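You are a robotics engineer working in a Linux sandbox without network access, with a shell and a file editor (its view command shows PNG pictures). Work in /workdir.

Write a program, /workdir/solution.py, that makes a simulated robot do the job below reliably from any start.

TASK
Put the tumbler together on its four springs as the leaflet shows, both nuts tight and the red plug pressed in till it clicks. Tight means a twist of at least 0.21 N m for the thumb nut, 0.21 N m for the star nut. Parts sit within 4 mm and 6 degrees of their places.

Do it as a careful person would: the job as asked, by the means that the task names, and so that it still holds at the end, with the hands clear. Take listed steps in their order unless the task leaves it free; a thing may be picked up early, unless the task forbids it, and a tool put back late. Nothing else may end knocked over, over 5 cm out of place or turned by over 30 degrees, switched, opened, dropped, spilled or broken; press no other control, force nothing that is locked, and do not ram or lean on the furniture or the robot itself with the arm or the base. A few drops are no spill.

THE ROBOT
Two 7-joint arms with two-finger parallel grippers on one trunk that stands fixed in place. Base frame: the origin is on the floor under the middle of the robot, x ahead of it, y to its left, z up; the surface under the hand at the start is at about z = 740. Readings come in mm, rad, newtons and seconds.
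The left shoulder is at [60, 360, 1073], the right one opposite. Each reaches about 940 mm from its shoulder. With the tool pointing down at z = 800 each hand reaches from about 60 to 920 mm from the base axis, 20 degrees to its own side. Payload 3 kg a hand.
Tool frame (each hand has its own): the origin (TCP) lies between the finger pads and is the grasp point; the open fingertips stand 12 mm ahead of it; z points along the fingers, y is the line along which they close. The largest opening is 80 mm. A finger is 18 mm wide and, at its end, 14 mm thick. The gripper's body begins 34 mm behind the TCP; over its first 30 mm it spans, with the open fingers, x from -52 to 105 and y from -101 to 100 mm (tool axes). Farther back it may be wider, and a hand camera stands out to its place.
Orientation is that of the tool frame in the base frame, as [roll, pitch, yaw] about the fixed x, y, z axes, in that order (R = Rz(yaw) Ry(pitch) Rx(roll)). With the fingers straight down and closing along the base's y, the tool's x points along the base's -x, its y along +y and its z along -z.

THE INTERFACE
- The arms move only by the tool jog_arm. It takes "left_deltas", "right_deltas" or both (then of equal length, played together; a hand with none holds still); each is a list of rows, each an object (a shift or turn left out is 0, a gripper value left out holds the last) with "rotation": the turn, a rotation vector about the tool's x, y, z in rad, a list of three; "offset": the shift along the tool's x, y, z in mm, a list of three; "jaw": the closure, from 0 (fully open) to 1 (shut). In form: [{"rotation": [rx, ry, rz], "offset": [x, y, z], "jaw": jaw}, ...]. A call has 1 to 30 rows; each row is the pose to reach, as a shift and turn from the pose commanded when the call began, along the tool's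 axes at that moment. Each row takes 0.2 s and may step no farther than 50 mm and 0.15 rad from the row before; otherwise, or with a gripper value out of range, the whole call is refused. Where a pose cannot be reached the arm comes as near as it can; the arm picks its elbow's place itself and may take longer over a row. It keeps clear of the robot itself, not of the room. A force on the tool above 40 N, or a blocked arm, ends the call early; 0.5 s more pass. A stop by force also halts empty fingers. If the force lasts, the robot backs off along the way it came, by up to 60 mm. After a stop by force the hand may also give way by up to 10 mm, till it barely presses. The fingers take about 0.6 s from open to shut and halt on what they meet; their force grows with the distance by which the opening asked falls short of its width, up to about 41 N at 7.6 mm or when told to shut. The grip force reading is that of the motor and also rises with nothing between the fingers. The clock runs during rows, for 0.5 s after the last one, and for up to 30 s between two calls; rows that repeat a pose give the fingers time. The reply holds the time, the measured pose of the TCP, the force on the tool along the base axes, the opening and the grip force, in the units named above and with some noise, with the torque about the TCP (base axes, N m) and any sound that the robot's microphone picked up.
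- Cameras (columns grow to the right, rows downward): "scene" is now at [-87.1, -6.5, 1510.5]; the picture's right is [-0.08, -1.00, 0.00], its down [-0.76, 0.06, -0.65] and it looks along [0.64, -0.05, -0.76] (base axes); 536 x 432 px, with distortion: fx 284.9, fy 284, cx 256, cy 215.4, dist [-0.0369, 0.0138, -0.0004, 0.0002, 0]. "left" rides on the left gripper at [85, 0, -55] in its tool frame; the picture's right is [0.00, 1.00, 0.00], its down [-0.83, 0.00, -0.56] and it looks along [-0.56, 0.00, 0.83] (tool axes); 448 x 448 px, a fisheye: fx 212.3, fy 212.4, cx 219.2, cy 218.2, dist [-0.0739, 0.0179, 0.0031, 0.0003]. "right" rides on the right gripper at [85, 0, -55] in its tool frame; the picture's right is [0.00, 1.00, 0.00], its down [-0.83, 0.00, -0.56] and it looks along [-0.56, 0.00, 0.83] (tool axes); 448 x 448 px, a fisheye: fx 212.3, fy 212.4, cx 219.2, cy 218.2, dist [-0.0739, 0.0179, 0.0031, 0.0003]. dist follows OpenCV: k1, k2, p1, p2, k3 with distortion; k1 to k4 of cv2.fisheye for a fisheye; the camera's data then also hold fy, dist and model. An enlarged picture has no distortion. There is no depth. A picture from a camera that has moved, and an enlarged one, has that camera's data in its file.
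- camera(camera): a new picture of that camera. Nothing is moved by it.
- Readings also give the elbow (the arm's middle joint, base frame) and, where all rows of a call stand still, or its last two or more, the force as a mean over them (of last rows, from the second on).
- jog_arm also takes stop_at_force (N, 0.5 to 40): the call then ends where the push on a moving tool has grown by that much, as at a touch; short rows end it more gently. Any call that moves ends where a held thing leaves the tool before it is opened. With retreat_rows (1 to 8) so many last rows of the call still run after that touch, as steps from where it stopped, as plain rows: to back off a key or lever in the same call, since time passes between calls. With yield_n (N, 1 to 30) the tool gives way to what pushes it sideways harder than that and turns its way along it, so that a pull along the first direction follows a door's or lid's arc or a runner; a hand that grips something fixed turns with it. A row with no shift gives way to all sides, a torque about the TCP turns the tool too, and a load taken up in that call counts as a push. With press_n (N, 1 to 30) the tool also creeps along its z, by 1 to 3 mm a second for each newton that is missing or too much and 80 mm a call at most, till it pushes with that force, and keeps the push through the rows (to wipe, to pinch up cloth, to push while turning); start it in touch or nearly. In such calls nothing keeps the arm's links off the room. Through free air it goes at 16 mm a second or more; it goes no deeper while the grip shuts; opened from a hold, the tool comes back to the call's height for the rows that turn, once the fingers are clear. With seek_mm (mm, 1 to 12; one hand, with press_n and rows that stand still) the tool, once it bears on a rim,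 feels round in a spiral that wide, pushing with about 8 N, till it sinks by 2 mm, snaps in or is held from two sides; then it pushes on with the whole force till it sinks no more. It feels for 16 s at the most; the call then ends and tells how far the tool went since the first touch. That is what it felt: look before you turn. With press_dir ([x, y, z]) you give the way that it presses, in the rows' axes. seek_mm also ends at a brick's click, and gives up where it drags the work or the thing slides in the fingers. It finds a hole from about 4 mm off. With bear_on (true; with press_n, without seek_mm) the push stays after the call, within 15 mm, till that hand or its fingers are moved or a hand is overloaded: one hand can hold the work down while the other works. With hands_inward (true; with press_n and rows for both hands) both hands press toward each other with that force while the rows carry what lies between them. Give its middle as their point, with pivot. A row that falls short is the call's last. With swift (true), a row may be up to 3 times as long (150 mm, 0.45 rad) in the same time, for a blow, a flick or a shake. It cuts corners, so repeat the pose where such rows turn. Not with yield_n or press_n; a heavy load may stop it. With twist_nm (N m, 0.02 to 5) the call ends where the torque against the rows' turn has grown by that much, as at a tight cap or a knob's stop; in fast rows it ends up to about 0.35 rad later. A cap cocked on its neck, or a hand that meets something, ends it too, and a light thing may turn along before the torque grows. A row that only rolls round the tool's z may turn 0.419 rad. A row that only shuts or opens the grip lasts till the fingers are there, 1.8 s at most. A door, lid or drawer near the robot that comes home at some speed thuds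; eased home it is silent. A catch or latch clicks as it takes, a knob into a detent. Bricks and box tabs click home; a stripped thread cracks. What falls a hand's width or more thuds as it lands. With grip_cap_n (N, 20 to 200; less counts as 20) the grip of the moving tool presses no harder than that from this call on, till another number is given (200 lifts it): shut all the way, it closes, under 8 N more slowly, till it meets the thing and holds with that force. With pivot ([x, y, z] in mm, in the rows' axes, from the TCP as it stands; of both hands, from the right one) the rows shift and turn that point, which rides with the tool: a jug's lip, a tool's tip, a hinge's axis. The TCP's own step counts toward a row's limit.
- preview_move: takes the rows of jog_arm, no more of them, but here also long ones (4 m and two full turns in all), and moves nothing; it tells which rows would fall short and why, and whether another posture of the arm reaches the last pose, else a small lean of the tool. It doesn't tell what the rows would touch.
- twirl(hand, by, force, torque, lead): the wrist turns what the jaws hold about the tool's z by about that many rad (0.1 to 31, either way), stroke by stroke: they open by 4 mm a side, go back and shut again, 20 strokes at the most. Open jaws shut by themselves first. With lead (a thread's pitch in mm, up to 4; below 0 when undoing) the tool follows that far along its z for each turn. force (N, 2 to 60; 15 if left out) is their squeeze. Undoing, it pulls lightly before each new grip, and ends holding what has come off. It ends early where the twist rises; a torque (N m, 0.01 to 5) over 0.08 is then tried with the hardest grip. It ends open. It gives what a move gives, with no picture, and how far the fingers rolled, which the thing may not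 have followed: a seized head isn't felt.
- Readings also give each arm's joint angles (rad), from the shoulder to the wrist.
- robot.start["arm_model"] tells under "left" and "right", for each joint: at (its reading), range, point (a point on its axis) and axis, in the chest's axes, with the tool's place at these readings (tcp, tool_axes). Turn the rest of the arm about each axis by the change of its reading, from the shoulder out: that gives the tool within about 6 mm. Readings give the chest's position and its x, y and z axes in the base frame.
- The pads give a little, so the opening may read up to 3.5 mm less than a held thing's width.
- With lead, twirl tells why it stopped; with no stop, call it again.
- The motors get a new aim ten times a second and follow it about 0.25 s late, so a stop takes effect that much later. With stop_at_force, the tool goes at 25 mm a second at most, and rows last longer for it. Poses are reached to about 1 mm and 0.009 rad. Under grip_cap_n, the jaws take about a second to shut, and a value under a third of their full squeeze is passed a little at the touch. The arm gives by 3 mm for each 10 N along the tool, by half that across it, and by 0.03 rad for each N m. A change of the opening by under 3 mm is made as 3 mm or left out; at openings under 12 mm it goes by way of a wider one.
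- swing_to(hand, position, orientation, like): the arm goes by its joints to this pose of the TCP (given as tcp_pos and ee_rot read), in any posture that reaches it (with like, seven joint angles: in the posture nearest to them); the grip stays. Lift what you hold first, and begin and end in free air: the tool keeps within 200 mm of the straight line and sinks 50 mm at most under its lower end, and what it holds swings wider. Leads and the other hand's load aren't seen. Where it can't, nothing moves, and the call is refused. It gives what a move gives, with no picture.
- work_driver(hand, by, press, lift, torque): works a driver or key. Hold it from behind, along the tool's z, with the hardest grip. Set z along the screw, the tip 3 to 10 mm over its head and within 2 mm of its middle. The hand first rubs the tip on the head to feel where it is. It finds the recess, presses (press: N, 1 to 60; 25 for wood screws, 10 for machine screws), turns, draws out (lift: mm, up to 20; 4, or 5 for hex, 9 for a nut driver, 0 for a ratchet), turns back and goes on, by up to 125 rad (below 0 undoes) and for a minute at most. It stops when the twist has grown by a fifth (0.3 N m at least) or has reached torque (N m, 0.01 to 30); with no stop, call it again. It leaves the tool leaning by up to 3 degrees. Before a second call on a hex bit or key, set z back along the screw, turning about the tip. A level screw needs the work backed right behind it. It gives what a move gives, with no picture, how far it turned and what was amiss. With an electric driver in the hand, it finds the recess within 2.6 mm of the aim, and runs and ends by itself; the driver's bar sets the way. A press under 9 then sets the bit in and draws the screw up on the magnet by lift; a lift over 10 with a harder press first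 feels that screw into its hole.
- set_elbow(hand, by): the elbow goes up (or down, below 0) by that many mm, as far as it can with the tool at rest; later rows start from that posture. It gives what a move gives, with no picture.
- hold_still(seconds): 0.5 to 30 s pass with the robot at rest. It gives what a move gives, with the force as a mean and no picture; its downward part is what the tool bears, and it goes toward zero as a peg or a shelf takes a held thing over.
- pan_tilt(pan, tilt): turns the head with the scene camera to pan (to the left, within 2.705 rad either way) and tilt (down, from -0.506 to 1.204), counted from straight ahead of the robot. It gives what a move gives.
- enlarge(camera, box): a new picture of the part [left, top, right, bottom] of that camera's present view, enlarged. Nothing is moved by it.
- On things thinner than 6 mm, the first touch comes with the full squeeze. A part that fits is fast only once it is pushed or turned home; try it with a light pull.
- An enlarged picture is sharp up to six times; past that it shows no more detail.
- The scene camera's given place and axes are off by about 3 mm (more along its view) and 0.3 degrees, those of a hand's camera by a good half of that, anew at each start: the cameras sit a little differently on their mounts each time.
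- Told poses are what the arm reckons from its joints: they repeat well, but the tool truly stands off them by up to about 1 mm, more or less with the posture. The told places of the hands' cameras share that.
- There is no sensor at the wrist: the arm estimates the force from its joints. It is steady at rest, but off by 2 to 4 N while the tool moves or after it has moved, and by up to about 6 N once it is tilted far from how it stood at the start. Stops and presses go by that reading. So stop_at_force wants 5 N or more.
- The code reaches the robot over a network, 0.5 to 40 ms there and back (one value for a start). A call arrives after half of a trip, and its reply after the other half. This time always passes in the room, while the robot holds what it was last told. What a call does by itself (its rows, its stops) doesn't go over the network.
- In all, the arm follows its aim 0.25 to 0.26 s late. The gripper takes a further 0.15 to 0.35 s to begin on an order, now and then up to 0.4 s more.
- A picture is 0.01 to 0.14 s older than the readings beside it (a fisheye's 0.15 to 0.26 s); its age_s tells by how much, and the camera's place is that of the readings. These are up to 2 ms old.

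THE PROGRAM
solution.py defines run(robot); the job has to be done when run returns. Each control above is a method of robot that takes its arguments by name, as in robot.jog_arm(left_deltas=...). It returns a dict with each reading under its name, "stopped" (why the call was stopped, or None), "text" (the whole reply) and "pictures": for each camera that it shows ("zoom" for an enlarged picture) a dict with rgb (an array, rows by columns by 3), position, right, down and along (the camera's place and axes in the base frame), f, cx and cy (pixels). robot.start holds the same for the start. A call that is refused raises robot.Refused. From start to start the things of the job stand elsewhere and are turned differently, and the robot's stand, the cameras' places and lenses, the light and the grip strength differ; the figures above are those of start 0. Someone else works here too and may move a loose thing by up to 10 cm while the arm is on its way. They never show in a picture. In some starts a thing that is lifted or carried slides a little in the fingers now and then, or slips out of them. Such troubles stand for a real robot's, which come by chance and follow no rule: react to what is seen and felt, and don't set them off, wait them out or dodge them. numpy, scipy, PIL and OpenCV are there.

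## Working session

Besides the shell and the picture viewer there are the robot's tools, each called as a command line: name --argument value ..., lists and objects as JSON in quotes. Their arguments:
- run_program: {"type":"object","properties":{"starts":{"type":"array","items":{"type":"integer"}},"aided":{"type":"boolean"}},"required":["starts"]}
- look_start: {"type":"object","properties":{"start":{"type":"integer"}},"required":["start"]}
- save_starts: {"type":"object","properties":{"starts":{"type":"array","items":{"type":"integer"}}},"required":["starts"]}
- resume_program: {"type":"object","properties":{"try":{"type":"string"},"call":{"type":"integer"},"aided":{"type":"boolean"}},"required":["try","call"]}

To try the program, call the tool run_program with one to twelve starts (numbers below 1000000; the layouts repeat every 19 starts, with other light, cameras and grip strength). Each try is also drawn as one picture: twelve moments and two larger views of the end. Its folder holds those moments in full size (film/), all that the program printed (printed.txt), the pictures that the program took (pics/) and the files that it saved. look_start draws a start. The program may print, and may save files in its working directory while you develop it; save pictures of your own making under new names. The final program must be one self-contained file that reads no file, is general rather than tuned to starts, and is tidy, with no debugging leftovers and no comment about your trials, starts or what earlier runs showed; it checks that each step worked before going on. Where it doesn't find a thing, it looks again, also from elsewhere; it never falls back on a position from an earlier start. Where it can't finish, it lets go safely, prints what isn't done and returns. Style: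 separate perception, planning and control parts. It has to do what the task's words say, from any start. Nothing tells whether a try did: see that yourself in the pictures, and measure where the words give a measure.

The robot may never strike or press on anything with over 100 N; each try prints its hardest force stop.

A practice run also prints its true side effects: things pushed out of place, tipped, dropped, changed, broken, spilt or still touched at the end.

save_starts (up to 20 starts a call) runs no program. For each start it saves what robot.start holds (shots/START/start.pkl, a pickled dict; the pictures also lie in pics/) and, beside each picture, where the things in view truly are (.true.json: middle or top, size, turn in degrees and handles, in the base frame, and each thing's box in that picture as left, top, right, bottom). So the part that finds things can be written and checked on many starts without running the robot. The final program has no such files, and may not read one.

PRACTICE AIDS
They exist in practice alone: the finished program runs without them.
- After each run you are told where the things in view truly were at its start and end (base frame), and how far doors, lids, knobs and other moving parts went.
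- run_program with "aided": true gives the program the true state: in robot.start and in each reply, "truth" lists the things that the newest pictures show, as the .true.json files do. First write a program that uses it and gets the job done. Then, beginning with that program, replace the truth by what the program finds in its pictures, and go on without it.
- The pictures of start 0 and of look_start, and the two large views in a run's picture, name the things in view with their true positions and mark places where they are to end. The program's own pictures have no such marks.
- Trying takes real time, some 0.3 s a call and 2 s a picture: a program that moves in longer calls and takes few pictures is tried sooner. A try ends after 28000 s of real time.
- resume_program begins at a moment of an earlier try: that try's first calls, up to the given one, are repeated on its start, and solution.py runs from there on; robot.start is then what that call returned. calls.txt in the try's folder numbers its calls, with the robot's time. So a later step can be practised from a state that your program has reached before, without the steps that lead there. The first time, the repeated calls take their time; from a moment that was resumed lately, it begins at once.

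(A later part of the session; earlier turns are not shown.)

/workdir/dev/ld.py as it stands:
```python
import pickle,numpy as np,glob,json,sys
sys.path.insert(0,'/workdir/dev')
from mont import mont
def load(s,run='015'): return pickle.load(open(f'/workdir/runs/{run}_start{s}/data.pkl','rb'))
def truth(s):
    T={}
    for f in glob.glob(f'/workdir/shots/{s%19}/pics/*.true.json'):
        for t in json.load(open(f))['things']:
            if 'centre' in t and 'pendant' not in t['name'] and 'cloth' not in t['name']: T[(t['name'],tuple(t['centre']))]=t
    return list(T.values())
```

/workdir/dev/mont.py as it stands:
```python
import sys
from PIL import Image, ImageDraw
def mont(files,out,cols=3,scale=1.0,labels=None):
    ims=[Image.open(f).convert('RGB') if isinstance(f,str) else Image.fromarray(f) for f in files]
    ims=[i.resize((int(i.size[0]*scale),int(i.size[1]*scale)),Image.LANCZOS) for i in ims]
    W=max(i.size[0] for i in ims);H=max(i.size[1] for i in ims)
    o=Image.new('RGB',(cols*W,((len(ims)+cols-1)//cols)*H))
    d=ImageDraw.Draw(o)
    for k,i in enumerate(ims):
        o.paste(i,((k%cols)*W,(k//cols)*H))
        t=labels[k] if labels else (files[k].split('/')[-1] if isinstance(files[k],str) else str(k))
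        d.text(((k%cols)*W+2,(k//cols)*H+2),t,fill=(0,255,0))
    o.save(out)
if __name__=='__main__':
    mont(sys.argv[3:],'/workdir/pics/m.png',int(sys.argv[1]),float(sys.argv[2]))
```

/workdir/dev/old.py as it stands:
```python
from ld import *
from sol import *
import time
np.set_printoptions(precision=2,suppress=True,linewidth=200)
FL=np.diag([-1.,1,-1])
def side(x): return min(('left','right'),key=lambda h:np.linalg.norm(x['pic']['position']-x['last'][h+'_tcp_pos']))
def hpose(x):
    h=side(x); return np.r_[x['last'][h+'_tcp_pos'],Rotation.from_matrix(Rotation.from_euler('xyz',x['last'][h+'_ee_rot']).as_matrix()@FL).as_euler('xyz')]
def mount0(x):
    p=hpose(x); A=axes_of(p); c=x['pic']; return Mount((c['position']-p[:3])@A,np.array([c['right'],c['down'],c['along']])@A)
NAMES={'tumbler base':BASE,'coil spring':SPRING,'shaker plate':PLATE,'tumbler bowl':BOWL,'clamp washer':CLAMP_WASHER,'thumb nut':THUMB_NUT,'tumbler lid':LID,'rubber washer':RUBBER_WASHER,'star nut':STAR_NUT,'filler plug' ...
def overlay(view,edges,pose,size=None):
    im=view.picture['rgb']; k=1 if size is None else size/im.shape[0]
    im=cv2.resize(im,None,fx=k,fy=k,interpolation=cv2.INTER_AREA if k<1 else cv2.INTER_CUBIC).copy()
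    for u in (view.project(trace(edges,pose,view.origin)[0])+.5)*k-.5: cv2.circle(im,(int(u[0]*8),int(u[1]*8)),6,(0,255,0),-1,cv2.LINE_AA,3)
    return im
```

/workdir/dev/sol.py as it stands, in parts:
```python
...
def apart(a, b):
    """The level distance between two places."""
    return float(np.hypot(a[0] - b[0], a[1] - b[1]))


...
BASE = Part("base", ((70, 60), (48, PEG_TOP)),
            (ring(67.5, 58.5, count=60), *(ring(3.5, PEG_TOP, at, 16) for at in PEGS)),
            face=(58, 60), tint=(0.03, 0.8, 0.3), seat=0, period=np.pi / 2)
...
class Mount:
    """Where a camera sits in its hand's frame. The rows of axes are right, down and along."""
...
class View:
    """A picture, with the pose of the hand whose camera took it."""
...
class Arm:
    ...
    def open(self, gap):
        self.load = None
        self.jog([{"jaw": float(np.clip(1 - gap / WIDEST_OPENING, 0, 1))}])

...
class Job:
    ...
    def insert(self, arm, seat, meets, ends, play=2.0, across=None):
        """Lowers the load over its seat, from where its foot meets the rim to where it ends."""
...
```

```bash
cd /workdir; cat /tmp/lay.py; python /tmp/lay.py; cat dev/offline.py; ls runs/018_start19
```

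```text
import sys; sys.path.insert(0,'dev')
from ld import *
for s in range(19):
    T=truth(s); 
    pend=[t for f in glob.glob(f'/workdir/shots/{s}/pics/*.true.json') for t in json.load(open(f))['things'] if 'black fan' in t['name']][0]['centre']
    sh=np.array([pend[0]-541,pend[1]-325])
    o=[]
    for t in sorted(T,key=lambda t:t['name']):
        c=t['centre']; d=min(np.hypot(c[0]-60,c[1]-y) for y in(360,-360))
        o.append(f"{t['name'].replace('tumbler ','').replace('coil ','').replace(' washer','').replace(' nut','').replace('shaker ','').replace('filler ','')}({c[0]:.0f},{c[1]:.0f})"+('!%d'%d if d>765 else ''))
    print(s,sh,' '.join(o))
0 [0. 0.] clamp(664,-106) spring(377,72) spring(346,-108) spring(669,-228) spring(641,-326) plug(405,-178) rubber(730,-86) plate(708,69) star(768,-335) thumb(671,-166) base(539,-16) bowl(555,165) lid(559,-217)
1 [0. 0.] clamp(600,-140) spring(701,-129) spring(753,-59) spring(753,9)!776 spring(724,-299) plug(366,-79) rubber(896,-277)!840 plate(711,166) star(634,-248) thumb(724,-188) base(629,-15) bowl(389,43) lid(452,-211)
2 [100. 100.] clamp(528,-96) spring(532,112) spring(780,-67)!777 spring(854,81)!841 spring(616,103) plug(474,129) rubber(823,-183)!783 plate(792,300) star(770,-248) thumb(832,-69)!825 base(734,64) bowl(616,263) lid(655,-115)
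3 [100.  50.] clamp(788,-87)!777 spring(554,99) spring(842,-135)!813 spring(765,-336) spring(854,78)!842 plug(449,-81) rubber(834,-182)!794 plate(802,195) star(765,-214) thumb(837,25)!846 base(690,25) bowl(602,237) lid(638,-151)
4 [0. 0.] clamp(716,-170) spring(434,-60) spring(535,-120) spring(662,-119) spring(762,-32)!774 plug(381,-30) rubber(801,-339) plate(715,153) star(847,-279)!791 thumb(698,-292) base(612,-7) bowl(491,180) lid(581,-249)
5 [100. 100.] clamp(568,-11) spring(846,16)!857 spring(462,177) spring(488,57) spring(793,49)!796 plug(799,-59)!797 rubber(751,-185) plate(800,228) star(792,-264) thumb(551,97) base(679,74) bowl(655,265) lid(598,-132)
6 [  0. 100.] clamp(379,94) spring(447,153) spring(441,-68) spring(695,-288) spring(729,-135) plug(450,93) rubber(718,-187) plate(703,262) star(797,-244) thumb(759,-76) base(576,53) bowl(464,279) lid(572,-122)
7 [  0. 100.] clamp(560,-187) spring(672,89) spring(393,82) spring(765,-175) spring(730,98) plug(656,-30) rubber(654,-83) plate(716,285) star(727,-87) thumb(694,31) base(555,89) bowl(519,284) lid(436,-101)
8 [ 0. 50.] clamp(706,-21) spring(600,-210) spring(395,-11) spring(761,11)!783 spring(460,-11) plug(374,33) rubber(458,83) plate(725,200) star(765,100) thumb(742,-155) base(590,25) bowl(566,218) lid(483,-184)
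9 [  0. -50.] clamp(745,-215) spring(720,-76) spring(705,-20) spring(489,-130) spring(708,-271) plug(759,-359) rubber(556,-243) plate(707,104) star(801,-423) thumb(615,-256) base(590,-75) bowl(479,131) lid(375,-257)
10 [ 50. -50.] clamp(857,-347)!797 spring(529,-27) spring(791,-270) spring(796,-216) spring(574,-295) plug(624,-193) rubber(586,-251) plate(771,108) star(797,-103)!780 thumb(798,-49)!800 base(640,-75) bowl(589,114) lid(427,-189)
11 [100.  50.] clamp(767,-323) spring(747,-165) spring(803,294) spring(819,73)!811 spring(806,-114)!785 plug(796,-176) rubber(697,-74) plate(825,200)!781 star(796,-40)!802 thumb(624,-125) base(685,36) bowl(624,236) lid(492,-144)
12 [0. 0.] clamp(779,-369) spring(705,101) spring(598,133) spring(715,-41) spring(712,-280) plug(568,-340) rubber(634,80) plate(713,195) star(685,-216) thumb(412,-28) base(606,-46) bowl(478,154) lid(539,-216)
13 [ 0. 50.] clamp(698,-227) spring(609,221) spring(732,-103) spring(599,168) spring(689,-108) plug(481,-13) rubber(654,-165) plate(712,237) star(719,-51) thumb(445,55) base(590,25) bowl(462,205) lid(531,-160)
14 [0. 0.] clamp(698,-29) spring(463,-15) spring(652,-152) spring(401,-83) spring(747,-75) plug(718,-250) rubber(791,-282) plate(704,167) star(755,-362) thumb(571,-153) base(584,-42) bowl(442,172) lid(380,-205)
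15 [   0. -100.] clamp(837,-428)!779 spring(713,-157) spring(588,-29) spring(693,-261) spring(756,-121) plug(728,-73) rubber(433,-167) plate(715,40) star(739,-378) thumb(704,-309) base(580,-130) bowl(464,73) lid(575,-331)
16 [108. -50.] clamp(427,-69) spring(550,76) spring(633,200) spring(705,-221) spring(691,-278) plug(477,-130) rubber(753,-96) plate(709,59) star(781,-363) thumb(748,-283) base(594,-102) bowl(430,111) lid(469,-283)
17 [108.   0.] clamp(713,-350) spring(763,-194) spring(598,-158) spring(377,-94) spring(725,-19) plug(725,-132) rubber(768,-47)!774 plate(642,155) star(592,-256) thumb(443,-48) base(597,-19) bowl(367,131) lid(393,-240)
18 [  0. 100.] clamp(369,-12) spring(685,-88) spring(727,-97) spring(748,-14)!770 spring(565,221) plug(415,120) rubber(639,-141) plate(680,254) star(753,-202) thumb(461,-3) base(591,45) bowl(457,270) lid(519,-147)
# planning dry run on old survey data
from old import *
M=pickle.load(open('/tmp/M.pkl','rb'))
for s in (1,7,9,10,15):
    D=load(s); V=[View(x['pic'],hpose(x),M[s,side(x)]) for x in D if x['tag'] in('A','B')]
    tn=[table_tint(v,740) for v in V]; H=carve(V,tn,740); t=time.time()
    th=identify(V,tn,footprints(H),[(p,740) for p in KIT],[]); print(s,time.time()-t)
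    for x in th: erase(H,x)
    w=World(740); w.clutter=H; w.base=th[0].pose; w.loose=th[1:]
    for x in w.loose:
        t=time.time(); late=KIT.index(x.part)>KIT.index(BOWL); r=w.relief(x,late)
        g=min([(*plan_grasp(r,sd,x,0,UPRIGHT),sd) for sd in SIDES],key=lambda g:g[0]); print('  ',x.part.name,x.pose[:2],round(g[0],1),g[1],g[2],round(time.time()-t,2))
        if g[0]>5.5:
            r=w.relief(x); g=min([(*plan_grasp(r,sd,x,0,LEANS),sd) for sd in SIDES],key=lambda g:g[0]); print('      lean',g,round(time.time()-t,2))
            if g[1] is not None: print('      park',plan_parking(w,g[2],g[1],Thing(x.part,compose(invert(g[1]),x.pose)),list(SIDES)),round(time.time()-t,2))
calls.txt
dbg.pkl
film
film.png
fits0.jpg
log.txt
pics
printed.txt
solution.py
```

run_program --starts '[26,27,28,29,30,31,32,33,34,35,36,37]' --aided true

```text
start 26: the program ran to its end; ended at 187 s after 112 calls; force stops 0; side effects: none; picture: runs/019_start26/film.png
truly, at the start (base frame, mm): tumbler base middle [555.0, 89.0, 776.0], turned -101.0 degrees; coil spring middle [672.0, 89.0, 755.0], turned -107.0 degrees; coil spring middle [393.0, 82.0, 755.0], turned 55.0 degrees; coil spring middle [765.0, -176.0, 755.0], turned 142.0 degrees; coil spring middle [730.0, 98.0, 755.0], turned -161.0 degrees; shaker plate middle [716.0, 285.0, 796.0], turned 80.0 degrees; tumbler bowl middle [519.0, 284.0, 770.0], turned -69.0 degrees; clamp washer middle [560.0, -187.0, 744.0], turned 16.0 degrees; tumbler lid middle [436.0, -101.0, 751.0], turned 76.0 degrees; rubber washer middle [654.0, -84.0, 744.0], turned 156.0 degrees; thumb nut middle [694.0, 31.0, 747.0], turned 89.0 degrees; star nut middle [727.0, -87.0, 749.0], turned -71.0 degrees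; filler plug middle [656.0, -30.0, 749.0], turned -148.0 degrees; cloth middle [596.0, -367.0, 756.0], its own corners [[549.0, -460.0, 752.0], [600.0, -449.0, 755.0], [592.0, -260.0, 741.0], [530.0, -353.0, 741.0]], 28% lying open; black fan pendant middle [541.0, 425.0, 770.0], turned -90.0 degrees; gold fan pendant middle [577.0, 425.0, 770.0], turned -90.0 degrees
truly, at the end (base frame, mm): tumbler base middle [555.0, 89.0, 776.0], turned -101.0 degrees; coil spring middle [672.0, 89.0, 755.0], turned -107.0 degrees; coil spring middle [393.0, 82.0, 755.0], turned 55.0 degrees; coil spring middle [765.0, -176.0, 755.0], turned 142.0 degrees; coil spring middle [730.0, 98.0, 755.0], turned -161.0 degrees; shaker plate middle [716.0, 285.0, 796.0], turned 80.0 degrees; tumbler bowl middle [519.0, 284.0, 770.0], turned -69.0 degrees; clamp washer middle [560.0, -187.0, 744.0], turned 16.0 degrees; tumbler lid middle [436.0, -101.0, 751.0], turned 76.0 degrees; rubber washer middle [654.0, -84.0, 744.0], turned 156.0 degrees; thumb nut middle [694.0, 31.0, 747.0], turned 89.0 degrees; star nut middle [727.0, -87.0, 749.0], turned -71.0 degrees; filler plug middle [656.0, -30.0, 749.0], turned -148.0 degrees; copper fan pendant middle [505.0, 425.0, 770.0], turned -90.0 degrees; cloth middle [596.0, -367.0, 756.0], its own corners [[549.0, -460.0, 752.0], [600.0, -449.0, 755.0], [592.0, -260.0, 741.0], [530.0, -353.0, 741.0]], 28% lying open; black fan pendant middle [541.0, 425.0, 770.0], turned -90.0 degrees
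enough
calls 112 real 236 fitted 0

start 27: the program ran to its end; ended at 190 s after 113 calls; force stops 0; side effects: none; picture: runs/019_start27/film.png
truly, at the start (base frame, mm): tumbler base middle [590.0, 25.0, 776.0], turned -90.0 degrees; coil spring middle [600.0, -210.0, 755.0], turned 87.0 degrees; coil spring middle [395.0, -11.0, 755.0], turned -139.0 degrees; coil spring middle [761.0, 12.0, 755.0], turned -133.0 degrees; coil spring middle [460.0, -11.0, 755.0], turned 38.0 degrees; shaker plate middle [725.0, 200.0, 796.0], turned -90.0 degrees; tumbler bowl middle [566.0, 218.0, 770.0], turned -82.0 degrees; clamp washer middle [706.0, -21.0, 744.0], turned 149.0 degrees; tumbler lid middle [483.0, -184.0, 751.0], turned -96.0 degrees; rubber washer middle [458.0, 83.0, 744.0], turned 57.0 degrees; thumb nut middle [742.0, -155.0, 747.0], turned 66.0 degrees; star nut middle [765.0, 100.0, 749.0], turned 172.0 degrees; filler plug middle [374.0, 34.0, 749.0], turned 1.0 degrees; black fan pendant middle [541.0, 375.0, 770.0], turned -90.0 degrees; gold fan pendant middle [577.0, 375.0, 770.0], turned -90.0 degrees; copper fan pendant middle [505.0, 375.0, 770.0], turned -90.0 degrees
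truly, at the end (base frame, mm): tumbler base middle [590.0, 25.0, 776.0], turned -90.0 degrees; coil spring middle [600.0, -210.0, 755.0], turned 87.0 degrees; coil spring middle [395.0, -11.0, 755.0], turned -139.0 degrees; coil spring middle [761.0, 12.0, 755.0], turned -133.0 degrees; coil spring middle [460.0, -11.0, 755.0], turned 38.0 degrees; shaker plate middle [725.0, 200.0, 796.0], turned -90.0 degrees; tumbler bowl middle [566.0, 218.0, 770.0], turned -82.0 degrees; clamp washer middle [706.0, -21.0, 744.0], turned 149.0 degrees; tumbler lid middle [483.0, -184.0, 751.0], turned -96.0 degrees; rubber washer middle [458.0, 83.0, 744.0], turned 57.0 degrees; thumb nut middle [742.0, -155.0, 747.0], turned 66.0 degrees; star nut middle [765.0, 100.0, 749.0], turned 172.0 degrees; filler plug middle [374.0, 34.0, 749.0], turned 1.0 degrees; hook bar middle [497.0, 580.0, 748.0], turned -90.0 degrees; copper fan pendant middle [505.0, 375.0, 770.0], turned -90.0 degrees; cloth middle [596.0, -417.0, 756.0], its own corners [[550.0, -510.0, 752.0], [600.0, -499.0, 755.0], [592.0, -310.0, 741.0], [530.0, -403.0, 741.0]], 28% lying open
enough
calls 113 real 236 fitted 0

start 28: the program ran to its end; ended at 182 s after 109 calls; force stops 0; side effects: none; picture: runs/019_start28/film.png
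truly, at the start (base frame, mm): tumbler base middle [590.0, -75.0, 776.0], turned -90.0 degrees; coil spring middle [720.0, -76.0, 755.0], turned -61.0 degrees; coil spring middle [705.0, -20.0, 755.0], turned 106.0 degrees; coil spring middle [489.0, -130.0, 755.0], turned 156.0 degrees; coil spring middle [708.0, -271.0, 755.0], turned -16.0 degrees; shaker plate middle [707.0, 104.0, 796.0], turned -85.0 degrees; tumbler bowl middle [479.0, 130.0, 770.0], turned 154.0 degrees; clamp washer middle [744.0, -215.0, 744.0], turned -96.0 degrees; tumbler lid middle [375.0, -257.0, 751.0], turned -106.0 degrees; rubber washer middle [556.0, -243.0, 744.0], turned -83.0 degrees; thumb nut middle [615.0, -256.0, 747.0], turned 10.0 degrees; star nut middle [801.0, -423.0, 749.0], turned -6.0 degrees; filler plug middle [759.0, -359.0, 749.0], turned 178.0 degrees; copper fan pendant middle [505.0, 275.0, 770.0], turned -90.0 degrees; black fan pendant middle [541.0, 275.0, 770.0], turned -90.0 degrees; gold fan pendant middle [577.0, 275.0, 770.0], turned -90.0 degrees
truly, at the end (base frame, mm): tumbler base middle [590.0, -75.0, 776.0], turned -90.0 degrees; coil spring middle [720.0, -76.0, 755.0], turned -61.0 degrees; coil spring middle [705.0, -20.0, 755.0], turned 106.0 degrees; coil spring middle [489.0, -130.0, 755.0], turned 156.0 degrees; coil spring middle [708.0, -271.0, 755.0], turned -16.0 degrees; shaker plate middle [707.0, 104.0, 796.0], turned -85.0 degrees; tumbler bowl middle [479.0, 130.0, 770.0], turned 154.0 degrees; clamp washer middle [744.0, -215.0, 744.0], turned -96.0 degrees; tumbler lid middle [375.0, -257.0, 751.0], turned -106.0 degrees; rubber washer middle [556.0, -243.0, 744.0], turned -83.0 degrees; thumb nut middle [615.0, -256.0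, 747.0], turned 10.0 degrees; star nut middle [801.0, -423.0, 749.0], turned -6.0 degrees; filler plug middle [759.0, -359.0, 749.0], turned 178.0 degrees; leaflet middle [894.0, -75.0, 873.0], turned -90.0 degrees; hook bar middle [497.0, 480.0, 748.0], turned -90.0 degrees; rack foot middle [605.0, 480.0, 859.0], turned -90.0 degrees
enough
calls 109 real 223 fitted 0

start 29: the program ran to its end; ended at 182 s after 109 calls; force stops 0; side effects: none; picture: runs/019_start29/film.png
truly, at the start (base frame, mm): tumbler base middle [640.0, -75.0, 776.0], turned -90.0 degrees; coil spring middle [529.0, -27.0, 755.0], turned -9.0 degrees; coil spring middle [791.0, -270.0, 755.0], turned 3.0 degrees; coil spring middle [796.0, -216.0, 755.0], turned -57.0 degrees; coil spring middle [574.0, -295.0, 755.0], turned -8.0 degrees; shaker plate middle [771.0, 108.0, 796.0], turned -90.0 degrees; tumbler bowl middle [589.0, 114.0, 770.0], turned 30.0 degrees; clamp washer middle [857.0, -347.0, 744.0], turned 113.0 degrees; tumbler lid middle [427.0, -189.0, 751.0], turned -108.0 degrees; rubber washer middle [586.0, -251.0, 744.0], turned -73.0 degrees; thumb nut middle [798.0, -49.0, 747.0], turned 75.0 degrees; star nut middle [797.0, -104.0, 749.0], turned 167.0 degrees; filler plug middle [624.0, -194.0, 749.0], turned 10.0 degrees; copper fan pendant middle [663.0, 275.0, 770.0], turned -90.0 degrees; gold fan pendant middle [627.0, 275.0, 770.0], turned -90.0 degrees; black fan pendant middle [699.0, 275.0, 770.0], turned -90.0 degrees
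truly, at the end (base frame, mm): tumbler base middle [640.0, -75.0, 776.0], turned -90.0 degrees; coil spring middle [529.0, -27.0, 755.0], turned -9.0 degrees; coil spring middle [791.0, -270.0, 755.0], turned 3.0 degrees; coil spring middle [796.0, -216.0, 755.0], turned -57.0 degrees; coil spring middle [574.0, -295.0, 755.0], turned -8.0 degrees; shaker plate middle [771.0, 108.0, 796.0], turned -90.0 degrees; tumbler bowl middle [589.0, 114.0, 770.0], turned 30.0 degrees; clamp washer middle [857.0, -347.0, 744.0], turned 113.0 degrees; tumbler lid middle [427.0, -189.0, 751.0], turned -108.0 degrees; rubber washer middle [586.0, -251.0, 744.0], turned -73.0 degrees; thumb nut middle [798.0, -49.0, 747.0], turned 75.0 degrees; star nut middle [797.0, -104.0, 749.0], turned 167.0 degrees; filler plug middle [624.0, -194.0, 749.0], turned 10.0 degrees; leaflet middle [944.0, -75.0, 873.0], turned -90.0 degrees; hook bar middle [547.0, 480.0, 748.0], turned -90.0 degrees; cloth middle [646.0, -517.0, 756.0], its own corners [[599.0, -610.0, 752.0], [650.0, -599.0, 755.0], [642.0, -410.0, 741.0], [580.0, -503.0, 741.0]], 28% lying open
enough
calls 109 real 218 fitted 0

start 30: the program ran to its end; ended at 195 s after 112 calls; force stops 0; side effects: none; picture: runs/019_start30/film.png
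truly, at the start (base frame, mm): tumbler base middle [685.0, 36.0, 776.0], turned -96.0 degrees; coil spring middle [747.0, -165.0, 755.0], turned 69.0 degrees; coil spring middle [803.0, 294.0, 755.0], turned -8.0 degrees; coil spring middle [819.0, 73.0, 755.0], turned 40.0 degrees; coil spring middle [806.0, -114.0, 755.0], turned -163.0 degrees; shaker plate middle [825.0, 200.0, 796.0], turned -90.0 degrees; tumbler bowl middle [624.0, 236.0, 770.0], turned -166.0 degrees; clamp washer middle [767.0, -323.0, 744.0], turned 96.0 degrees; tumbler lid middle [492.0, -144.0, 751.0], turned -124.0 degrees; rubber washer middle [697.0, -74.0, 744.0], turned 128.0 degrees; thumb nut middle [624.0, -125.0, 747.0], turned -85.0 degrees; star nut middle [796.0, -40.0, 749.0], turned 8.0 degrees; filler plug middle [796.0, -176.0, 749.0], turned 177.0 degrees; copper fan pendant middle [605.0, 375.0, 770.0], turned -90.0 degrees; black fan pendant middle [641.0, 375.0, 770.0], turned -90.0 degrees; gold fan pendant middle [677.0, 375.0, 770.0], turned -90.0 degrees
truly, at the end (base frame, mm): tumbler base middle [685.0, 36.0, 776.0], turned -96.0 degrees; coil spring middle [747.0, -165.0, 755.0], turned 69.0 degrees; coil spring middle [803.0, 294.0, 755.0], turned -8.0 degrees; coil spring middle [819.0, 73.0, 755.0], turned 40.0 degrees; coil spring middle [806.0, -114.0, 755.0], turned -163.0 degrees; shaker plate middle [825.0, 200.0, 796.0], turned -90.0 degrees; tumbler bowl middle [624.0, 236.0, 770.0], turned -166.0 degrees; clamp washer middle [767.0, -323.0, 744.0], turned 96.0 degrees; tumbler lid middle [492.0, -144.0, 751.0], turned -124.0 degrees; rubber washer middle [697.0, -74.0, 744.0], turned 128.0 degrees; thumb nut middle [624.0, -125.0, 747.0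], turned -85.0 degrees; star nut middle [796.0, -40.0, 749.0], turned 8.0 degrees; filler plug middle [796.0, -176.0, 749.0], turned 177.0 degrees; cloth middle [696.0, -417.0, 756.0], its own corners [[649.0, -510.0, 752.0], [700.0, -499.0, 755.0], [692.0, -310.0, 741.0], [630.0, -403.0, 741.0]], 28% lying open; hook bar middle [597.0, 580.0, 748.0], turned -90.0 degrees; copper fan pendant middle [605.0, 375.0, 770.0], turned -90.0 degrees
enough
calls 112 real 235 fitted 0

start 31: the program ran to its end; ended at 180 s after 108 calls; force stops 0; side effects: none; picture: runs/019_start31/film.png
truly, at the start (base frame, mm): tumbler base middle [606.0, -46.0, 776.0], turned -97.0 degrees; coil spring middle [705.0, 101.0, 755.0], turned 7.0 degrees; coil spring middle [598.0, 133.0, 755.0], turned -34.0 degrees; coil spring middle [715.0, -41.0, 755.0], turned -55.0 degrees; coil spring middle [712.0, -280.0, 755.0], turned -152.0 degrees; shaker plate middle [713.0, 195.0, 796.0], turned -82.0 degrees; tumbler bowl middle [478.0, 154.0, 770.0], turned 89.0 degrees; clamp washer middle [779.0, -369.0, 744.0], turned 104.0 degrees; tumbler lid middle [539.0, -216.0, 751.0], turned -90.0 degrees; rubber washer middle [634.0, 80.0, 744.0], turned 9.0 degrees; thumb nut middle [412.0, -28.0, 747.0], turned 177.0 degrees; star nut middle [685.0, -216.0, 749.0], turned -86.0 degrees; filler plug middle [568.0, -340.0, 749.0], turned -47.0 degrees; copper fan pendant middle [505.0, 325.0, 770.0], turned -90.0 degrees; black fan pendant middle [541.0, 325.0, 770.0], turned -90.0 degrees; gold fan pendant middle [577.0, 325.0, 770.0], turned -90.0 degrees
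truly, at the end (base frame, mm): tumbler base middle [606.0, -46.0, 776.0], turned -97.0 degrees; coil spring middle [705.0, 101.0, 755.0], turned 7.0 degrees; coil spring middle [598.0, 133.0, 755.0], turned -34.0 degrees; coil spring middle [715.0, -41.0, 755.0], turned -55.0 degrees; coil spring middle [712.0, -280.0, 755.0], turned -152.0 degrees; shaker plate middle [713.0, 195.0, 796.0], turned -82.0 degrees; tumbler bowl middle [478.0, 154.0, 770.0], turned 89.0 degrees; clamp washer middle [779.0, -369.0, 744.0], turned 104.0 degrees; tumbler lid middle [539.0, -216.0, 751.0], turned -90.0 degrees; rubber washer middle [634.0, 80.0, 744.0], turned 9.0 degrees; thumb nut middle [412.0, -28.0, 747.0], turned 177.0 degrees; star nut middle [685.0, -216.0, 749.0], turned -86.0 degrees; filler plug middle [568.0, -340.0, 749.0], turned -47.0 degrees; leaflet middle [895.0, -40.0, 873.0], turned -90.0 degrees; hook bar middle [497.0, 530.0, 748.0], turned -90.0 degrees; copper fan pendant middle [505.0, 325.0, 770.0], turned -90.0 degrees
enough
calls 108 real 215 fitted 0

start 32: the program ran to its end; ended at 192 s after 112 calls; force stops 0; side effects: none; picture: runs/019_start32/film.png
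truly, at the start (base frame, mm): tumbler base middle [590.0, 25.0, 776.0], turned -90.0 degrees; coil spring middle [609.0, 221.0, 755.0], turned -1.0 degrees; coil spring middle [732.0, -103.0, 755.0], turned -173.0 degrees; coil spring middle [599.0, 168.0, 755.0], turned 11.0 degrees; coil spring middle [689.0, -108.0, 755.0], turned -61.0 degrees; shaker plate middle [712.0, 237.0, 796.0], turned -99.0 degrees; tumbler bowl middle [462.0, 205.0, 770.0], turned 175.0 degrees; clamp washer middle [698.0, -227.0, 744.0], turned 169.0 degrees; tumbler lid middle [531.0, -160.0, 751.0], turned 110.0 degrees; rubber washer middle [654.0, -165.0, 744.0], turned 107.0 degrees; thumb nut middle [445.0, 55.0, 747.0], turned -62.0 degrees; star nut middle [719.0, -51.0, 749.0], turned -153.0 degrees; filler plug middle [481.0, -13.0, 749.0], turned -34.0 degrees; gold fan pendant middle [577.0, 375.0, 770.0], turned -90.0 degrees; black fan pendant middle [541.0, 375.0, 770.0], turned -90.0 degrees; copper fan pendant middle [613.0, 375.0, 770.0], turned -90.0 degrees
truly, at the end (base frame, mm): tumbler base middle [590.0, 25.0, 776.0], turned -90.0 degrees; coil spring middle [609.0, 221.0, 755.0], turned -1.0 degrees; coil spring middle [732.0, -103.0, 755.0], turned -173.0 degrees; coil spring middle [599.0, 168.0, 755.0], turned 11.0 degrees; coil spring middle [689.0, -108.0, 755.0], turned -61.0 degrees; shaker plate middle [712.0, 237.0, 796.0], turned -99.0 degrees; tumbler bowl middle [462.0, 205.0, 770.0], turned 175.0 degrees; clamp washer middle [698.0, -227.0, 744.0], turned 169.0 degrees; tumbler lid middle [531.0, -160.0, 751.0], turned 110.0 degrees; rubber washer middle [654.0, -165.0, 744.0], turned 107.0 degrees; thumb nut middle [445.0, 55.0, 747.0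], turned -62.0 degrees; star nut middle [719.0, -51.0, 749.0], turned -153.0 degrees; filler plug middle [481.0, -13.0, 749.0], turned -34.0 degrees; hook bar middle [497.0, 580.0, 748.0], turned -90.0 degrees; copper fan pendant middle [505.0, 375.0, 770.0], turned -90.0 degrees; leaflet middle [896.0, 14.0, 873.0], turned -91.0 degrees
enough
calls 112 real 234 fitted 0

start 33: the program ran to its end; ended at 181 s after 109 calls; force stops 0; side effects: none; picture: runs/019_start33/film.png
truly, at the start (base frame, mm): tumbler base middle [584.0, -42.0, 776.0], turned -88.0 degrees; coil spring middle [463.0, -15.0, 755.0], turned -38.0 degrees; coil spring middle [652.0, -152.0, 755.0], turned -42.0 degrees; coil spring middle [401.0, -83.0, 755.0], turned 159.0 degrees; coil spring middle [747.0, -75.0, 755.0], turned -108.0 degrees; shaker plate middle [704.0, 167.0, 796.0], turned -109.0 degrees; tumbler bowl middle [442.0, 172.0, 770.0], turned 153.0 degrees; clamp washer middle [698.0, -29.0, 744.0], turned -179.0 degrees; tumbler lid middle [380.0, -205.0, 751.0], turned 94.0 degrees; rubber washer middle [791.0, -282.0, 744.0], turned -166.0 degrees; thumb nut middle [571.0, -153.0, 747.0], turned 152.0 degrees; star nut middle [755.0, -362.0, 749.0], turned 171.0 degrees; filler plug middle [718.0, -250.0, 749.0], turned 154.0 degrees; copper fan pendant middle [613.0, 325.0, 770.0], turned -90.0 degrees; black fan pendant middle [649.0, 325.0, 770.0], turned -90.0 degrees; cloth middle [596.0, -467.0, 756.0], its own corners [[550.0, -560.0, 752.0], [600.0, -549.0, 755.0], [592.0, -360.0, 741.0], [530.0, -453.0, 741.0]], 28% lying open
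truly, at the end (base frame, mm): tumbler base middle [584.0, -42.0, 776.0], turned -88.0 degrees; coil spring middle [463.0, -15.0, 755.0], turned -38.0 degrees; coil spring middle [652.0, -152.0, 755.0], turned -42.0 degrees; coil spring middle [401.0, -83.0, 755.0], turned 159.0 degrees; coil spring middle [747.0, -75.0, 755.0], turned -108.0 degrees; shaker plate middle [704.0, 167.0, 796.0], turned -109.0 degrees; tumbler bowl middle [442.0, 172.0, 770.0], turned 153.0 degrees; clamp washer middle [698.0, -29.0, 744.0], turned -179.0 degrees; tumbler lid middle [380.0, -205.0, 751.0], turned 94.0 degrees; rubber washer middle [791.0, -282.0, 744.0], turned -166.0 degrees; thumb nut middle [571.0, -153.0, 747.0], turned 152.0 degrees; star nut middle [755.0, -362.0, 749.0], turned 171.0 degrees; filler plug middle [718.0, -250.0, 749.0], turned 154.0 degrees; leaflet middle [901.0, -26.0, 873.0], turned -90.0 degrees; hook bar middle [497.0, 530.0, 748.0], turned -90.0 degrees; copper fan pendant middle [505.0, 325.0, 770.0], turned -90.0 degrees
enough
calls 109 real 229 fitted 0

start 34: the program ran to its end; ended at 182 s after 109 calls; force stops 0; side effects: none; picture: runs/019_start34/film.png
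truly, at the start (base frame, mm): tumbler base middle [580.0, -130.0, 776.0], turned -87.0 degrees; coil spring middle [713.0, -156.0, 755.0], turned 40.0 degrees; coil spring middle [588.0, -29.0, 755.0], turned -2.0 degrees; coil spring middle [693.0, -261.0, 755.0], turned 34.0 degrees; coil spring middle [757.0, -121.0, 755.0], turned -25.0 degrees; shaker plate middle [715.0, 40.0, 796.0], turned -94.0 degrees; tumbler bowl middle [464.0, 73.0, 770.0], turned -74.0 degrees; clamp washer middle [837.0, -428.0, 744.0], turned -128.0 degrees; tumbler lid middle [575.0, -331.0, 751.0], turned -98.0 degrees; rubber washer middle [433.0, -167.0, 744.0], turned 51.0 degrees; thumb nut middle [704.0, -309.0, 747.0], turned -4.0 degrees; star nut middle [739.0, -378.0, 749.0], turned 114.0 degrees; filler plug middle [728.0, -73.0, 749.0], turned -147.0 degrees; copper fan pendant middle [505.0, 225.0, 770.0], turned -90.0 degrees; black fan pendant middle [541.0, 225.0, 770.0], turned -90.0 degrees; gold fan pendant middle [577.0, 225.0, 770.0], turned -90.0 degrees
truly, at the end (base frame, mm): tumbler base middle [580.0, -130.0, 776.0], turned -87.0 degrees; coil spring middle [713.0, -156.0, 755.0], turned 40.0 degrees; coil spring middle [588.0, -29.0, 755.0], turned -2.0 degrees; coil spring middle [693.0, -261.0, 755.0], turned 34.0 degrees; coil spring middle [757.0, -121.0, 755.0], turned -25.0 degrees; shaker plate middle [715.0, 40.0, 796.0], turned -94.0 degrees; tumbler bowl middle [464.0, 73.0, 770.0], turned -74.0 degrees; clamp washer middle [837.0, -428.0, 744.0], turned -128.0 degrees; tumbler lid middle [575.0, -331.0, 751.0], turned -98.0 degrees; rubber washer middle [433.0, -167.0, 744.0], turned 51.0 degrees; thumb nut middle [704.0, -309.0,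 747.0], turned -4.0 degrees; star nut middle [739.0, -378.0, 749.0], turned 114.0 degrees; filler plug middle [728.0, -73.0, 749.0], turned -147.0 degrees; leaflet middle [894.0, -125.0, 873.0], turned -90.0 degrees; hook bar middle [497.0, 430.0, 748.0], turned -90.0 degrees; rack foot middle [605.0, 430.0, 859.0], turned -90.0 degrees
enough
calls 109 real 222 fitted 0

start 35: the program ran to its end; ended at 180 s after 109 calls; force stops 0; side effects: none; picture: runs/019_start35/film.png
truly, at the start (base frame, mm): tumbler base middle [594.0, -102.0, 776.0], turned 86.0 degrees; coil spring middle [550.0, 76.0, 755.0], turned -138.0 degrees; coil spring middle [633.0, 200.0, 755.0], turned 13.0 degrees; coil spring middle [705.0, -221.0, 755.0], turned 150.0 degrees; coil spring middle [691.0, -278.0, 755.0], turned -20.0 degrees; shaker plate middle [709.0, 59.0, 796.0], turned 171.0 degrees; tumbler bowl middle [430.0, 111.0, 770.0], turned -67.0 degrees; clamp washer middle [427.0, -69.0, 744.0], turned 139.0 degrees; tumbler lid middle [469.0, -283.0, 751.0], turned -100.0 degrees; rubber washer middle [753.0, -96.0, 744.0], turned 156.0 degrees; thumb nut middle [748.0, -283.0, 747.0], turned -155.0 degrees; star nut middle [781.0, -363.0, 749.0], turned 115.0 degrees; filler plug middle [477.0, -130.0, 749.0], turned 82.0 degrees; black fan pendant middle [541.0, 275.0, 770.0], turned -90.0 degrees; copper fan pendant middle [505.0, 275.0, 770.0], turned -90.0 degrees; gold fan pendant middle [577.0, 275.0, 770.0], turned -90.0 degrees
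truly, at the end (base frame, mm): tumbler base middle [594.0, -102.0, 776.0], turned 86.0 degrees; coil spring middle [550.0, 76.0, 755.0], turned -138.0 degrees; coil spring middle [633.0, 200.0, 755.0], turned 13.0 degrees; coil spring middle [705.0, -221.0, 755.0], turned 150.0 degrees; coil spring middle [691.0, -278.0, 755.0], turned -20.0 degrees; shaker plate middle [709.0, 59.0, 796.0], turned 171.0 degrees; tumbler bowl middle [430.0, 111.0, 770.0], turned -67.0 degrees; clamp washer middle [427.0, -69.0, 744.0], turned 139.0 degrees; tumbler lid middle [469.0, -283.0, 751.0], turned -100.0 degrees; rubber washer middle [753.0, -96.0, 744.0], turned 156.0 degrees; thumb nut middle [748.0, -283.0, 747.0], turned -155.0 degrees; star nut middle [781.0, -363.0, 749.0], turned 115.0 degrees; filler plug middle [477.0, -130.0, 749.0], turned 82.0 degrees; leaflet middle [895.0, -68.0, 873.0], turned -91.0 degrees; hook bar middle [497.0, 480.0, 748.0], turned -90.0 degrees; rack foot middle [605.0, 480.0, 859.0], turned -90.0 degrees
enough
calls 109 real 220 fitted 0

start 36: the program ran to its end; ended at 186 s after 109 calls; force stops 0; side effects: none; picture: runs/019_start36/film.png
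truly, at the start (base frame, mm): tumbler base middle [597.0, -19.0, 776.0], turned -94.0 degrees; coil spring middle [763.0, -194.0, 755.0], turned 114.0 degrees; coil spring middle [598.0, -158.0, 755.0], turned -165.0 degrees; coil spring middle [377.0, -94.0, 755.0], turned 132.0 degrees; coil spring middle [725.0, -19.0, 755.0], turned 41.0 degrees; shaker plate middle [642.0, 155.0, 796.0], turned 170.0 degrees; tumbler bowl middle [367.0, 131.0, 770.0], turned -109.0 degrees; clamp washer middle [713.0, -350.0, 744.0], turned 60.0 degrees; tumbler lid middle [393.0, -240.0, 751.0], turned -173.0 degrees; rubber washer middle [768.0, -47.0, 744.0], turned 96.0 degrees; thumb nut middle [443.0, -48.0, 747.0], turned 41.0 degrees; star nut middle [592.0, -256.0, 749.0], turned -90.0 degrees; filler plug middle [725.0, -132.0, 749.0], turned -91.0 degrees; black fan pendant middle [541.0, 325.0, 770.0], turned -90.0 degrees; gold fan pendant middle [577.0, 325.0, 770.0], turned -90.0 degrees; copper fan pendant middle [505.0, 325.0, 770.0], turned -90.0 degrees
truly, at the end (base frame, mm): tumbler base middle [597.0, -19.0, 776.0], turned -94.0 degrees; coil spring middle [763.0, -194.0, 755.0], turned 114.0 degrees; coil spring middle [598.0, -158.0, 755.0], turned -165.0 degrees; coil spring middle [377.0, -94.0, 755.0], turned 132.0 degrees; coil spring middle [725.0, -19.0, 755.0], turned 41.0 degrees; shaker plate middle [642.0, 155.0, 796.0], turned 170.0 degrees; tumbler bowl middle [367.0, 131.0, 770.0], turned -109.0 degrees; clamp washer middle [713.0, -350.0, 744.0], turned 60.0 degrees; tumbler lid middle [393.0, -240.0, 751.0], turned -173.0 degrees; rubber washer middle [768.0, -47.0, 744.0], turned 96.0 degrees; thumb nut middle [443.0, -48.0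, 747.0], turned 41.0 degrees; star nut middle [592.0, -256.0, 749.0], turned -90.0 degrees; filler plug middle [725.0, -132.0, 749.0], turned -91.0 degrees; hook bar middle [497.0, 530.0, 748.0], turned -90.0 degrees; leaflet middle [896.0, -3.0, 873.0], turned -89.0 degrees; copper fan pendant middle [505.0, 325.0, 770.0], turned -90.0 degrees
enough
calls 109 real 231 fitted 0

start 37: the program ran to its end; ended at 192 s after 112 calls; force stops 0; side effects: none; picture: runs/019_start37/film.png
truly, at the start (base frame, mm): tumbler base middle [591.0, 45.0, 776.0], turned 158.0 degrees; coil spring middle [685.0, -88.0, 755.0], turned 49.0 degrees; coil spring middle [727.0, -97.0, 755.0], turned 91.0 degrees; coil spring middle [748.0, -15.0, 755.0], turned 138.0 degrees; coil spring middle [565.0, 221.0, 755.0], turned 162.0 degrees; shaker plate middle [680.0, 254.0, 796.0], turned -79.0 degrees; tumbler bowl middle [457.0, 270.0, 770.0], turned 3.0 degrees; clamp washer middle [369.0, -12.0, 744.0], turned -166.0 degrees; tumbler lid middle [519.0, -147.0, 751.0], turned -2.0 degrees; rubber washer middle [639.0, -141.0, 744.0], turned -9.0 degrees; thumb nut middle [461.0, -3.0, 747.0], turned 19.0 degrees; star nut middle [753.0, -202.0, 749.0], turned 13.0 degrees; filler plug middle [415.0, 120.0, 749.0], turned 53.0 degrees; gold fan pendant middle [577.0, 425.0, 770.0], turned -90.0 degrees; copper fan pendant middle [613.0, 425.0, 770.0], turned -90.0 degrees; black fan pendant middle [541.0, 425.0, 770.0], turned -90.0 degrees
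truly, at the end (base frame, mm): tumbler base middle [591.0, 45.0, 776.0], turned 158.0 degrees; coil spring middle [685.0, -88.0, 755.0], turned 49.0 degrees; coil spring middle [727.0, -97.0, 755.0], turned 91.0 degrees; coil spring middle [748.0, -15.0, 755.0], turned 138.0 degrees; coil spring middle [565.0, 221.0, 755.0], turned 162.0 degrees; shaker plate middle [680.0, 254.0, 796.0], turned -79.0 degrees; tumbler bowl middle [457.0, 270.0, 770.0], turned 3.0 degrees; clamp washer middle [369.0, -12.0, 744.0], turned -166.0 degrees; tumbler lid middle [519.0, -147.0, 751.0], turned -2.0 degrees; rubber washer middle [639.0, -141.0, 744.0], turned -9.0 degrees; thumb nut middle [461.0, -3.0, 747.0], turned 19.0 degrees; star nut middle [753.0, -202.0, 749.0], turned 13.0 degrees; filler plug middle [415.0, 120.0, 749.0], turned 53.0 degrees; copper fan pendant middle [505.0, 425.0, 770.0], turned -90.0 degrees; cloth middle [596.0, -367.0, 756.0], its own corners [[549.0, -460.0, 752.0], [600.0, -449.0, 755.0], [592.0, -260.0, 741.0], [530.0, -353.0, 741.0]], 28% lying open; black fan pendant middle [541.0, 425.0, 770.0], turned -90.0 degrees
enough
calls 112 real 233 fitted 0
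```

```bash
cd /workdir; cat dev/ld.py | head -30; cat dev/old.py; cat > dev/sv.py <<'EOF'
# offline access to surveys saved by the debug layer
import sys,glob,pickle,json,time
sys.path.insert(0,'/workdir/dev')
from sol import *
import sol
np.set_printoptions(precision=2, suppress=True, linewidth=220)
NAMES = {'tumbler base': 'base', 'coil spring': 'spring', 'shaker plate': 'plate', 'tumbler bowl': 'bowl', 'tumbler lid': 'lid', 'filler plug': 'plug'}
def rundir(s): return sorted(glob.glob(f'/workdir/runs/*_start{s}'))[-1]
def dbg(s,d=None): return pickle.load(open((d or rundir(s))+'/dbg.pkl','rb'))
def views(S): return [View(p,h,Mount(o,a)) for p,h,o,a in S['views']]
def truth(s):
    import ld
    return [(NAMES.get(t['name'],t['name']),np.array(t['centre']),t.get('yaw')) for t in ld.truth(s%19)]
def check(s,found):
    T=truth(s); out=[]; worst=0
    used=set()
    for n,p in found:
        c=[(apart(p,c),i) for i,(m,c,_) in enumerate(T) if m==n]
        d,i=min(c)
        if d>10: out.append(f'FALSE {n} {p[:2].round()}')
        else: used.add(i); worst=max(worst,d)
    out+=[f'MISS {n} {c[:2]}' for i,(n,c,_) in enumerate(T) if i not in used]
    return round(worst,1),out
STARTS=[19,20]+list(range(22,38))
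EOF
cat > /tmp/t1.py <<'EOF'
import sys; sys.path.insert(0,'/workdir/dev')
from sv import *
for s in STARTS:
    D=dbg(s)
    print(s,s%19,[check(s,S['loose']+[('base',S['base'])]) for S in D['surveys']], [l.split()[8:] for l in open(rundir(s)+'/log.txt') if ' BASE [' in l][0][-6:], sum('SHORT' in l or 'MISHAP' in l for l in open(rundir(s)+'/log.txt')))
EOF
python /tmp/t1.py; for s in 26 27 28 29 30 31 32 33 34 35 36 37; do grep ' BASE \[' runs/019_start$s/log.txt; done
```

```text
import pickle,numpy as np,glob,json,sys
sys.path.insert(0,'/workdir/dev')
from mont import mont
def load(s,run='015'): return pickle.load(open(f'/workdir/runs/{run}_start{s}/data.pkl','rb'))
def truth(s):
    T={}
    for f in glob.glob(f'/workdir/shots/{s%19}/pics/*.true.json'):
        for t in json.load(open(f))['things']:
            if 'centre' in t and 'pendant' not in t['name'] and 'cloth' not in t['name']: T[(t['name'],tuple(t['centre']))]=t
    return list(T.values())
from ld import *
from sol import *
import time
np.set_printoptions(precision=2,suppress=True,linewidth=200)
FL=np.diag([-1.,1,-1])
def side(x): return min(('left','right'),key=lambda h:np.linalg.norm(x['pic']['position']-x['last'][h+'_tcp_pos']))
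def hpose(x):
    h=side(x); return np.r_[x['last'][h+'_tcp_pos'],Rotation.from_matrix(Rotation.from_euler('xyz',x['last'][h+'_ee_rot']).as_matrix()@FL).as_euler('xyz')]
def mount0(x):
    p=hpose(x); A=axes_of(p); c=x['pic']; return Mount((c['position']-p[:3])@A,np.array([c['right'],c['down'],c['along']])@A)
NAMES={'tumbler base':BASE,'coil spring':SPRING,'shaker plate':PLATE,'tumbler bowl':BOWL,'clamp washer':CLAMP_WASHER,'thumb nut':THUMB_NUT,'tumbler lid':LID,'rubber washer':RUBBER_WASHER,'star nut':STAR_NUT,'filler plug':PLUG}
def overlay(view,edges,pose,size=None):
    im=view.picture['rgb']; k=1 if size is None else size/im.shape[0]
    im=cv2.resize(im,None,fx=k,fy=k,interpolation=cv2.INTER_AREA if k<1 else cv2.INTER_CUBIC).copy()
    for u in (view.project(trace(edges,pose,view.origin)[0])+.5)*k-.5: cv2.circle(im,(int(u[0]*8),int(u[1]*8)),6,(0,255,0),-1,cv2.LINE_AA,3)
    return im
19 0 [(3.1, []), (2.5, [])] ['-106.69064979795967', '[([539.0,', '-16.0,', '776.0],', '-107.0)]'] 0
20 1 [(5.1, []), (5.4, [])] ['5.175379100386262', '[([629.0,', '-15.0,', '776.0],', '5.0)]'] 0
22 3 [(3.3, ['FALSE spring [848. 425.]', 'MISS spring [854.  78.]']), (3.8, [])] ['-89.95814604979482', '[([690.0,', '25.0,', '776.0],', '-90.0)]'] 0
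23 4 [(8.7, ['FALSE spring [761. 356.]', 'MISS spring [ 535. -120.]']), (2.8, [])] ['86.31431793786278', '[([612.0,', '-7.0,', '776.0],', '87.0)]'] 0
24 5 [(5.6, ['FALSE spring [855. 474.]', 'MISS spring [462. 177.]']), (3.3, ['FALSE spring [853. 474.]', 'MISS spring [793.  49.]'])] ['-90.82447148599893', '[([679.0,', '74.0,', '776.0],', '-91.0)]'] 0
25 6 [(3.9, []), (2.9, [])] ['-88.5153713117515', '[([576.0,', '53.0,', '776.0],', '-88.0)]'] 0
26 7 [(4.5, []), (3.5, ['FALSE base [567.  92.]', 'MISS base [555.  89.]'])] ['168.3628404133895', '[([555.0,', '89.0,', '776.0],', '-101.0)]'] 0
27 8 [(4.9, []), (2.5, [])] ['-90.0988879664528', '[([590.0,', '25.0,', '776.0],', '-90.0)]'] 0
28 9 [(4.8, ['FALSE spring [758. 307.]', 'MISS spring [ 708. -271.]']), (6.5, ['FALSE spring [746. 311.]', 'MISS spring [ 708. -271.]'])] ['-90.0730346242332', '[([590.0,', '-75.0,', '776.0],', '-90.0)]'] 0
29 10 [(3.9, ['FALSE spring [803. 312.]', 'MISS spring [ 791. -270.]']), (3.1, ['FALSE spring [ 561. -290.]', 'MISS spring [ 574. -295.]'])] ['-90.38814096216217', '[([640.0,', '-75.0,', '776.0],', '-90.0)]'] 0
30 11 [(7.7, []), (3.2, [])] ['-95.54729343423983', '[([685.0,', '36.0,', '776.0],', '-96.0)]'] 0
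31 12 [(5.2, []), (4.8, ['FALSE spring [743. 372.]', 'MISS spring [705. 101.]'])] [']', '-97.13395282841111', '[([606.0,', '-46.0,', '776.0],', '-97.0)]'] 0
32 13 [(4.3, []), (2.5, [])] ['-90.03622050556125', '[([590.0,', '25.0,', '776.0],', '-90.0)]'] 0
33 14 [(5.9, []), (3.3, [])] ['-88.19633958793455', '[([584.0,', '-42.0,', '776.0],', '-88.0)]'] 0
34 15 [(5.4, []), (4.3, [])] ['-1.51]', '-86.69489303764767', '[([580.0,', '-130.0,', '776.0],', '-87.0)]'] 0
35 16 [(5.0, []), (3.1, [])] ['1.51]', '86.49061460783366', '[([594.0,', '-102.0,', '776.0],', '86.0)]'] 0
36 17 [(7.1, []), (5.5, [])] ['-93.85620599065113', '[([597.0,', '-19.0,', '776.0],', '-94.0)]'] 0
37 18 [(5.8, []), (2.6, [])] ['157.58884884016703', '[([591.0,', '45.0,', '776.0],', '158.0)]'] 0
#112 BASE [566.62  91.77 739.9    0.     0.     2.94] 168.3628404133895 [([555.0, 89.0, 776.0], -101.0)]
#113 BASE [589.87  24.77 740.3    0.     0.    -1.57] -90.0988879664528 [([590.0, 25.0, 776.0], -90.0)]
#109 BASE [589.57 -75.64 739.9    0.     0.    -1.57] -90.0730346242332 [([590.0, -75.0, 776.0], -90.0)]
#109 BASE [639.73 -75.38 740.7    0.     0.    -1.58] -90.38814096216217 [([640.0, -75.0, 776.0], -90.0)]
#112 BASE [684.79  35.77 740.6    0.     0.    -1.67] -95.54729343423983 [([685.0, 36.0, 776.0], -96.0)]
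#108 BASE [605.27 -45.61 740.1    0.     0.    -1.7 ] -97.13395282841111 [([606.0, -46.0, 776.0], -97.0)]
#112 BASE [588.89  24.93 740.4    0.     0.    -1.57] -90.03622050556125 [([590.0, 25.0, 776.0], -90.0)]
#109 BASE [583.53 -41.09 740.     0.     0.    -1.54] -88.19633958793455 [([584.0, -42.0, 776.0], -88.0)]
#109 BASE [ 580.04 -129.57  739.3     0.      0.     -1.51] -86.69489303764767 [([580.0, -130.0, 776.0], -87.0)]
#109 BASE [ 593.58 -102.19  740.4     0.      0.      1.51] 86.49061460783366 [([594.0, -102.0, 776.0], 86.0)]
#109 BASE [597.38 -18.82 739.6    0.     0.    -1.64] -93.85620599065113 [([597.0, -19.0, 776.0], -94.0)]
#112 BASE [591.3   44.5  740.5    0.     0.     2.75] 157.58884884016703 [([591.0, 45.0, 776.0], 158.0)]
```

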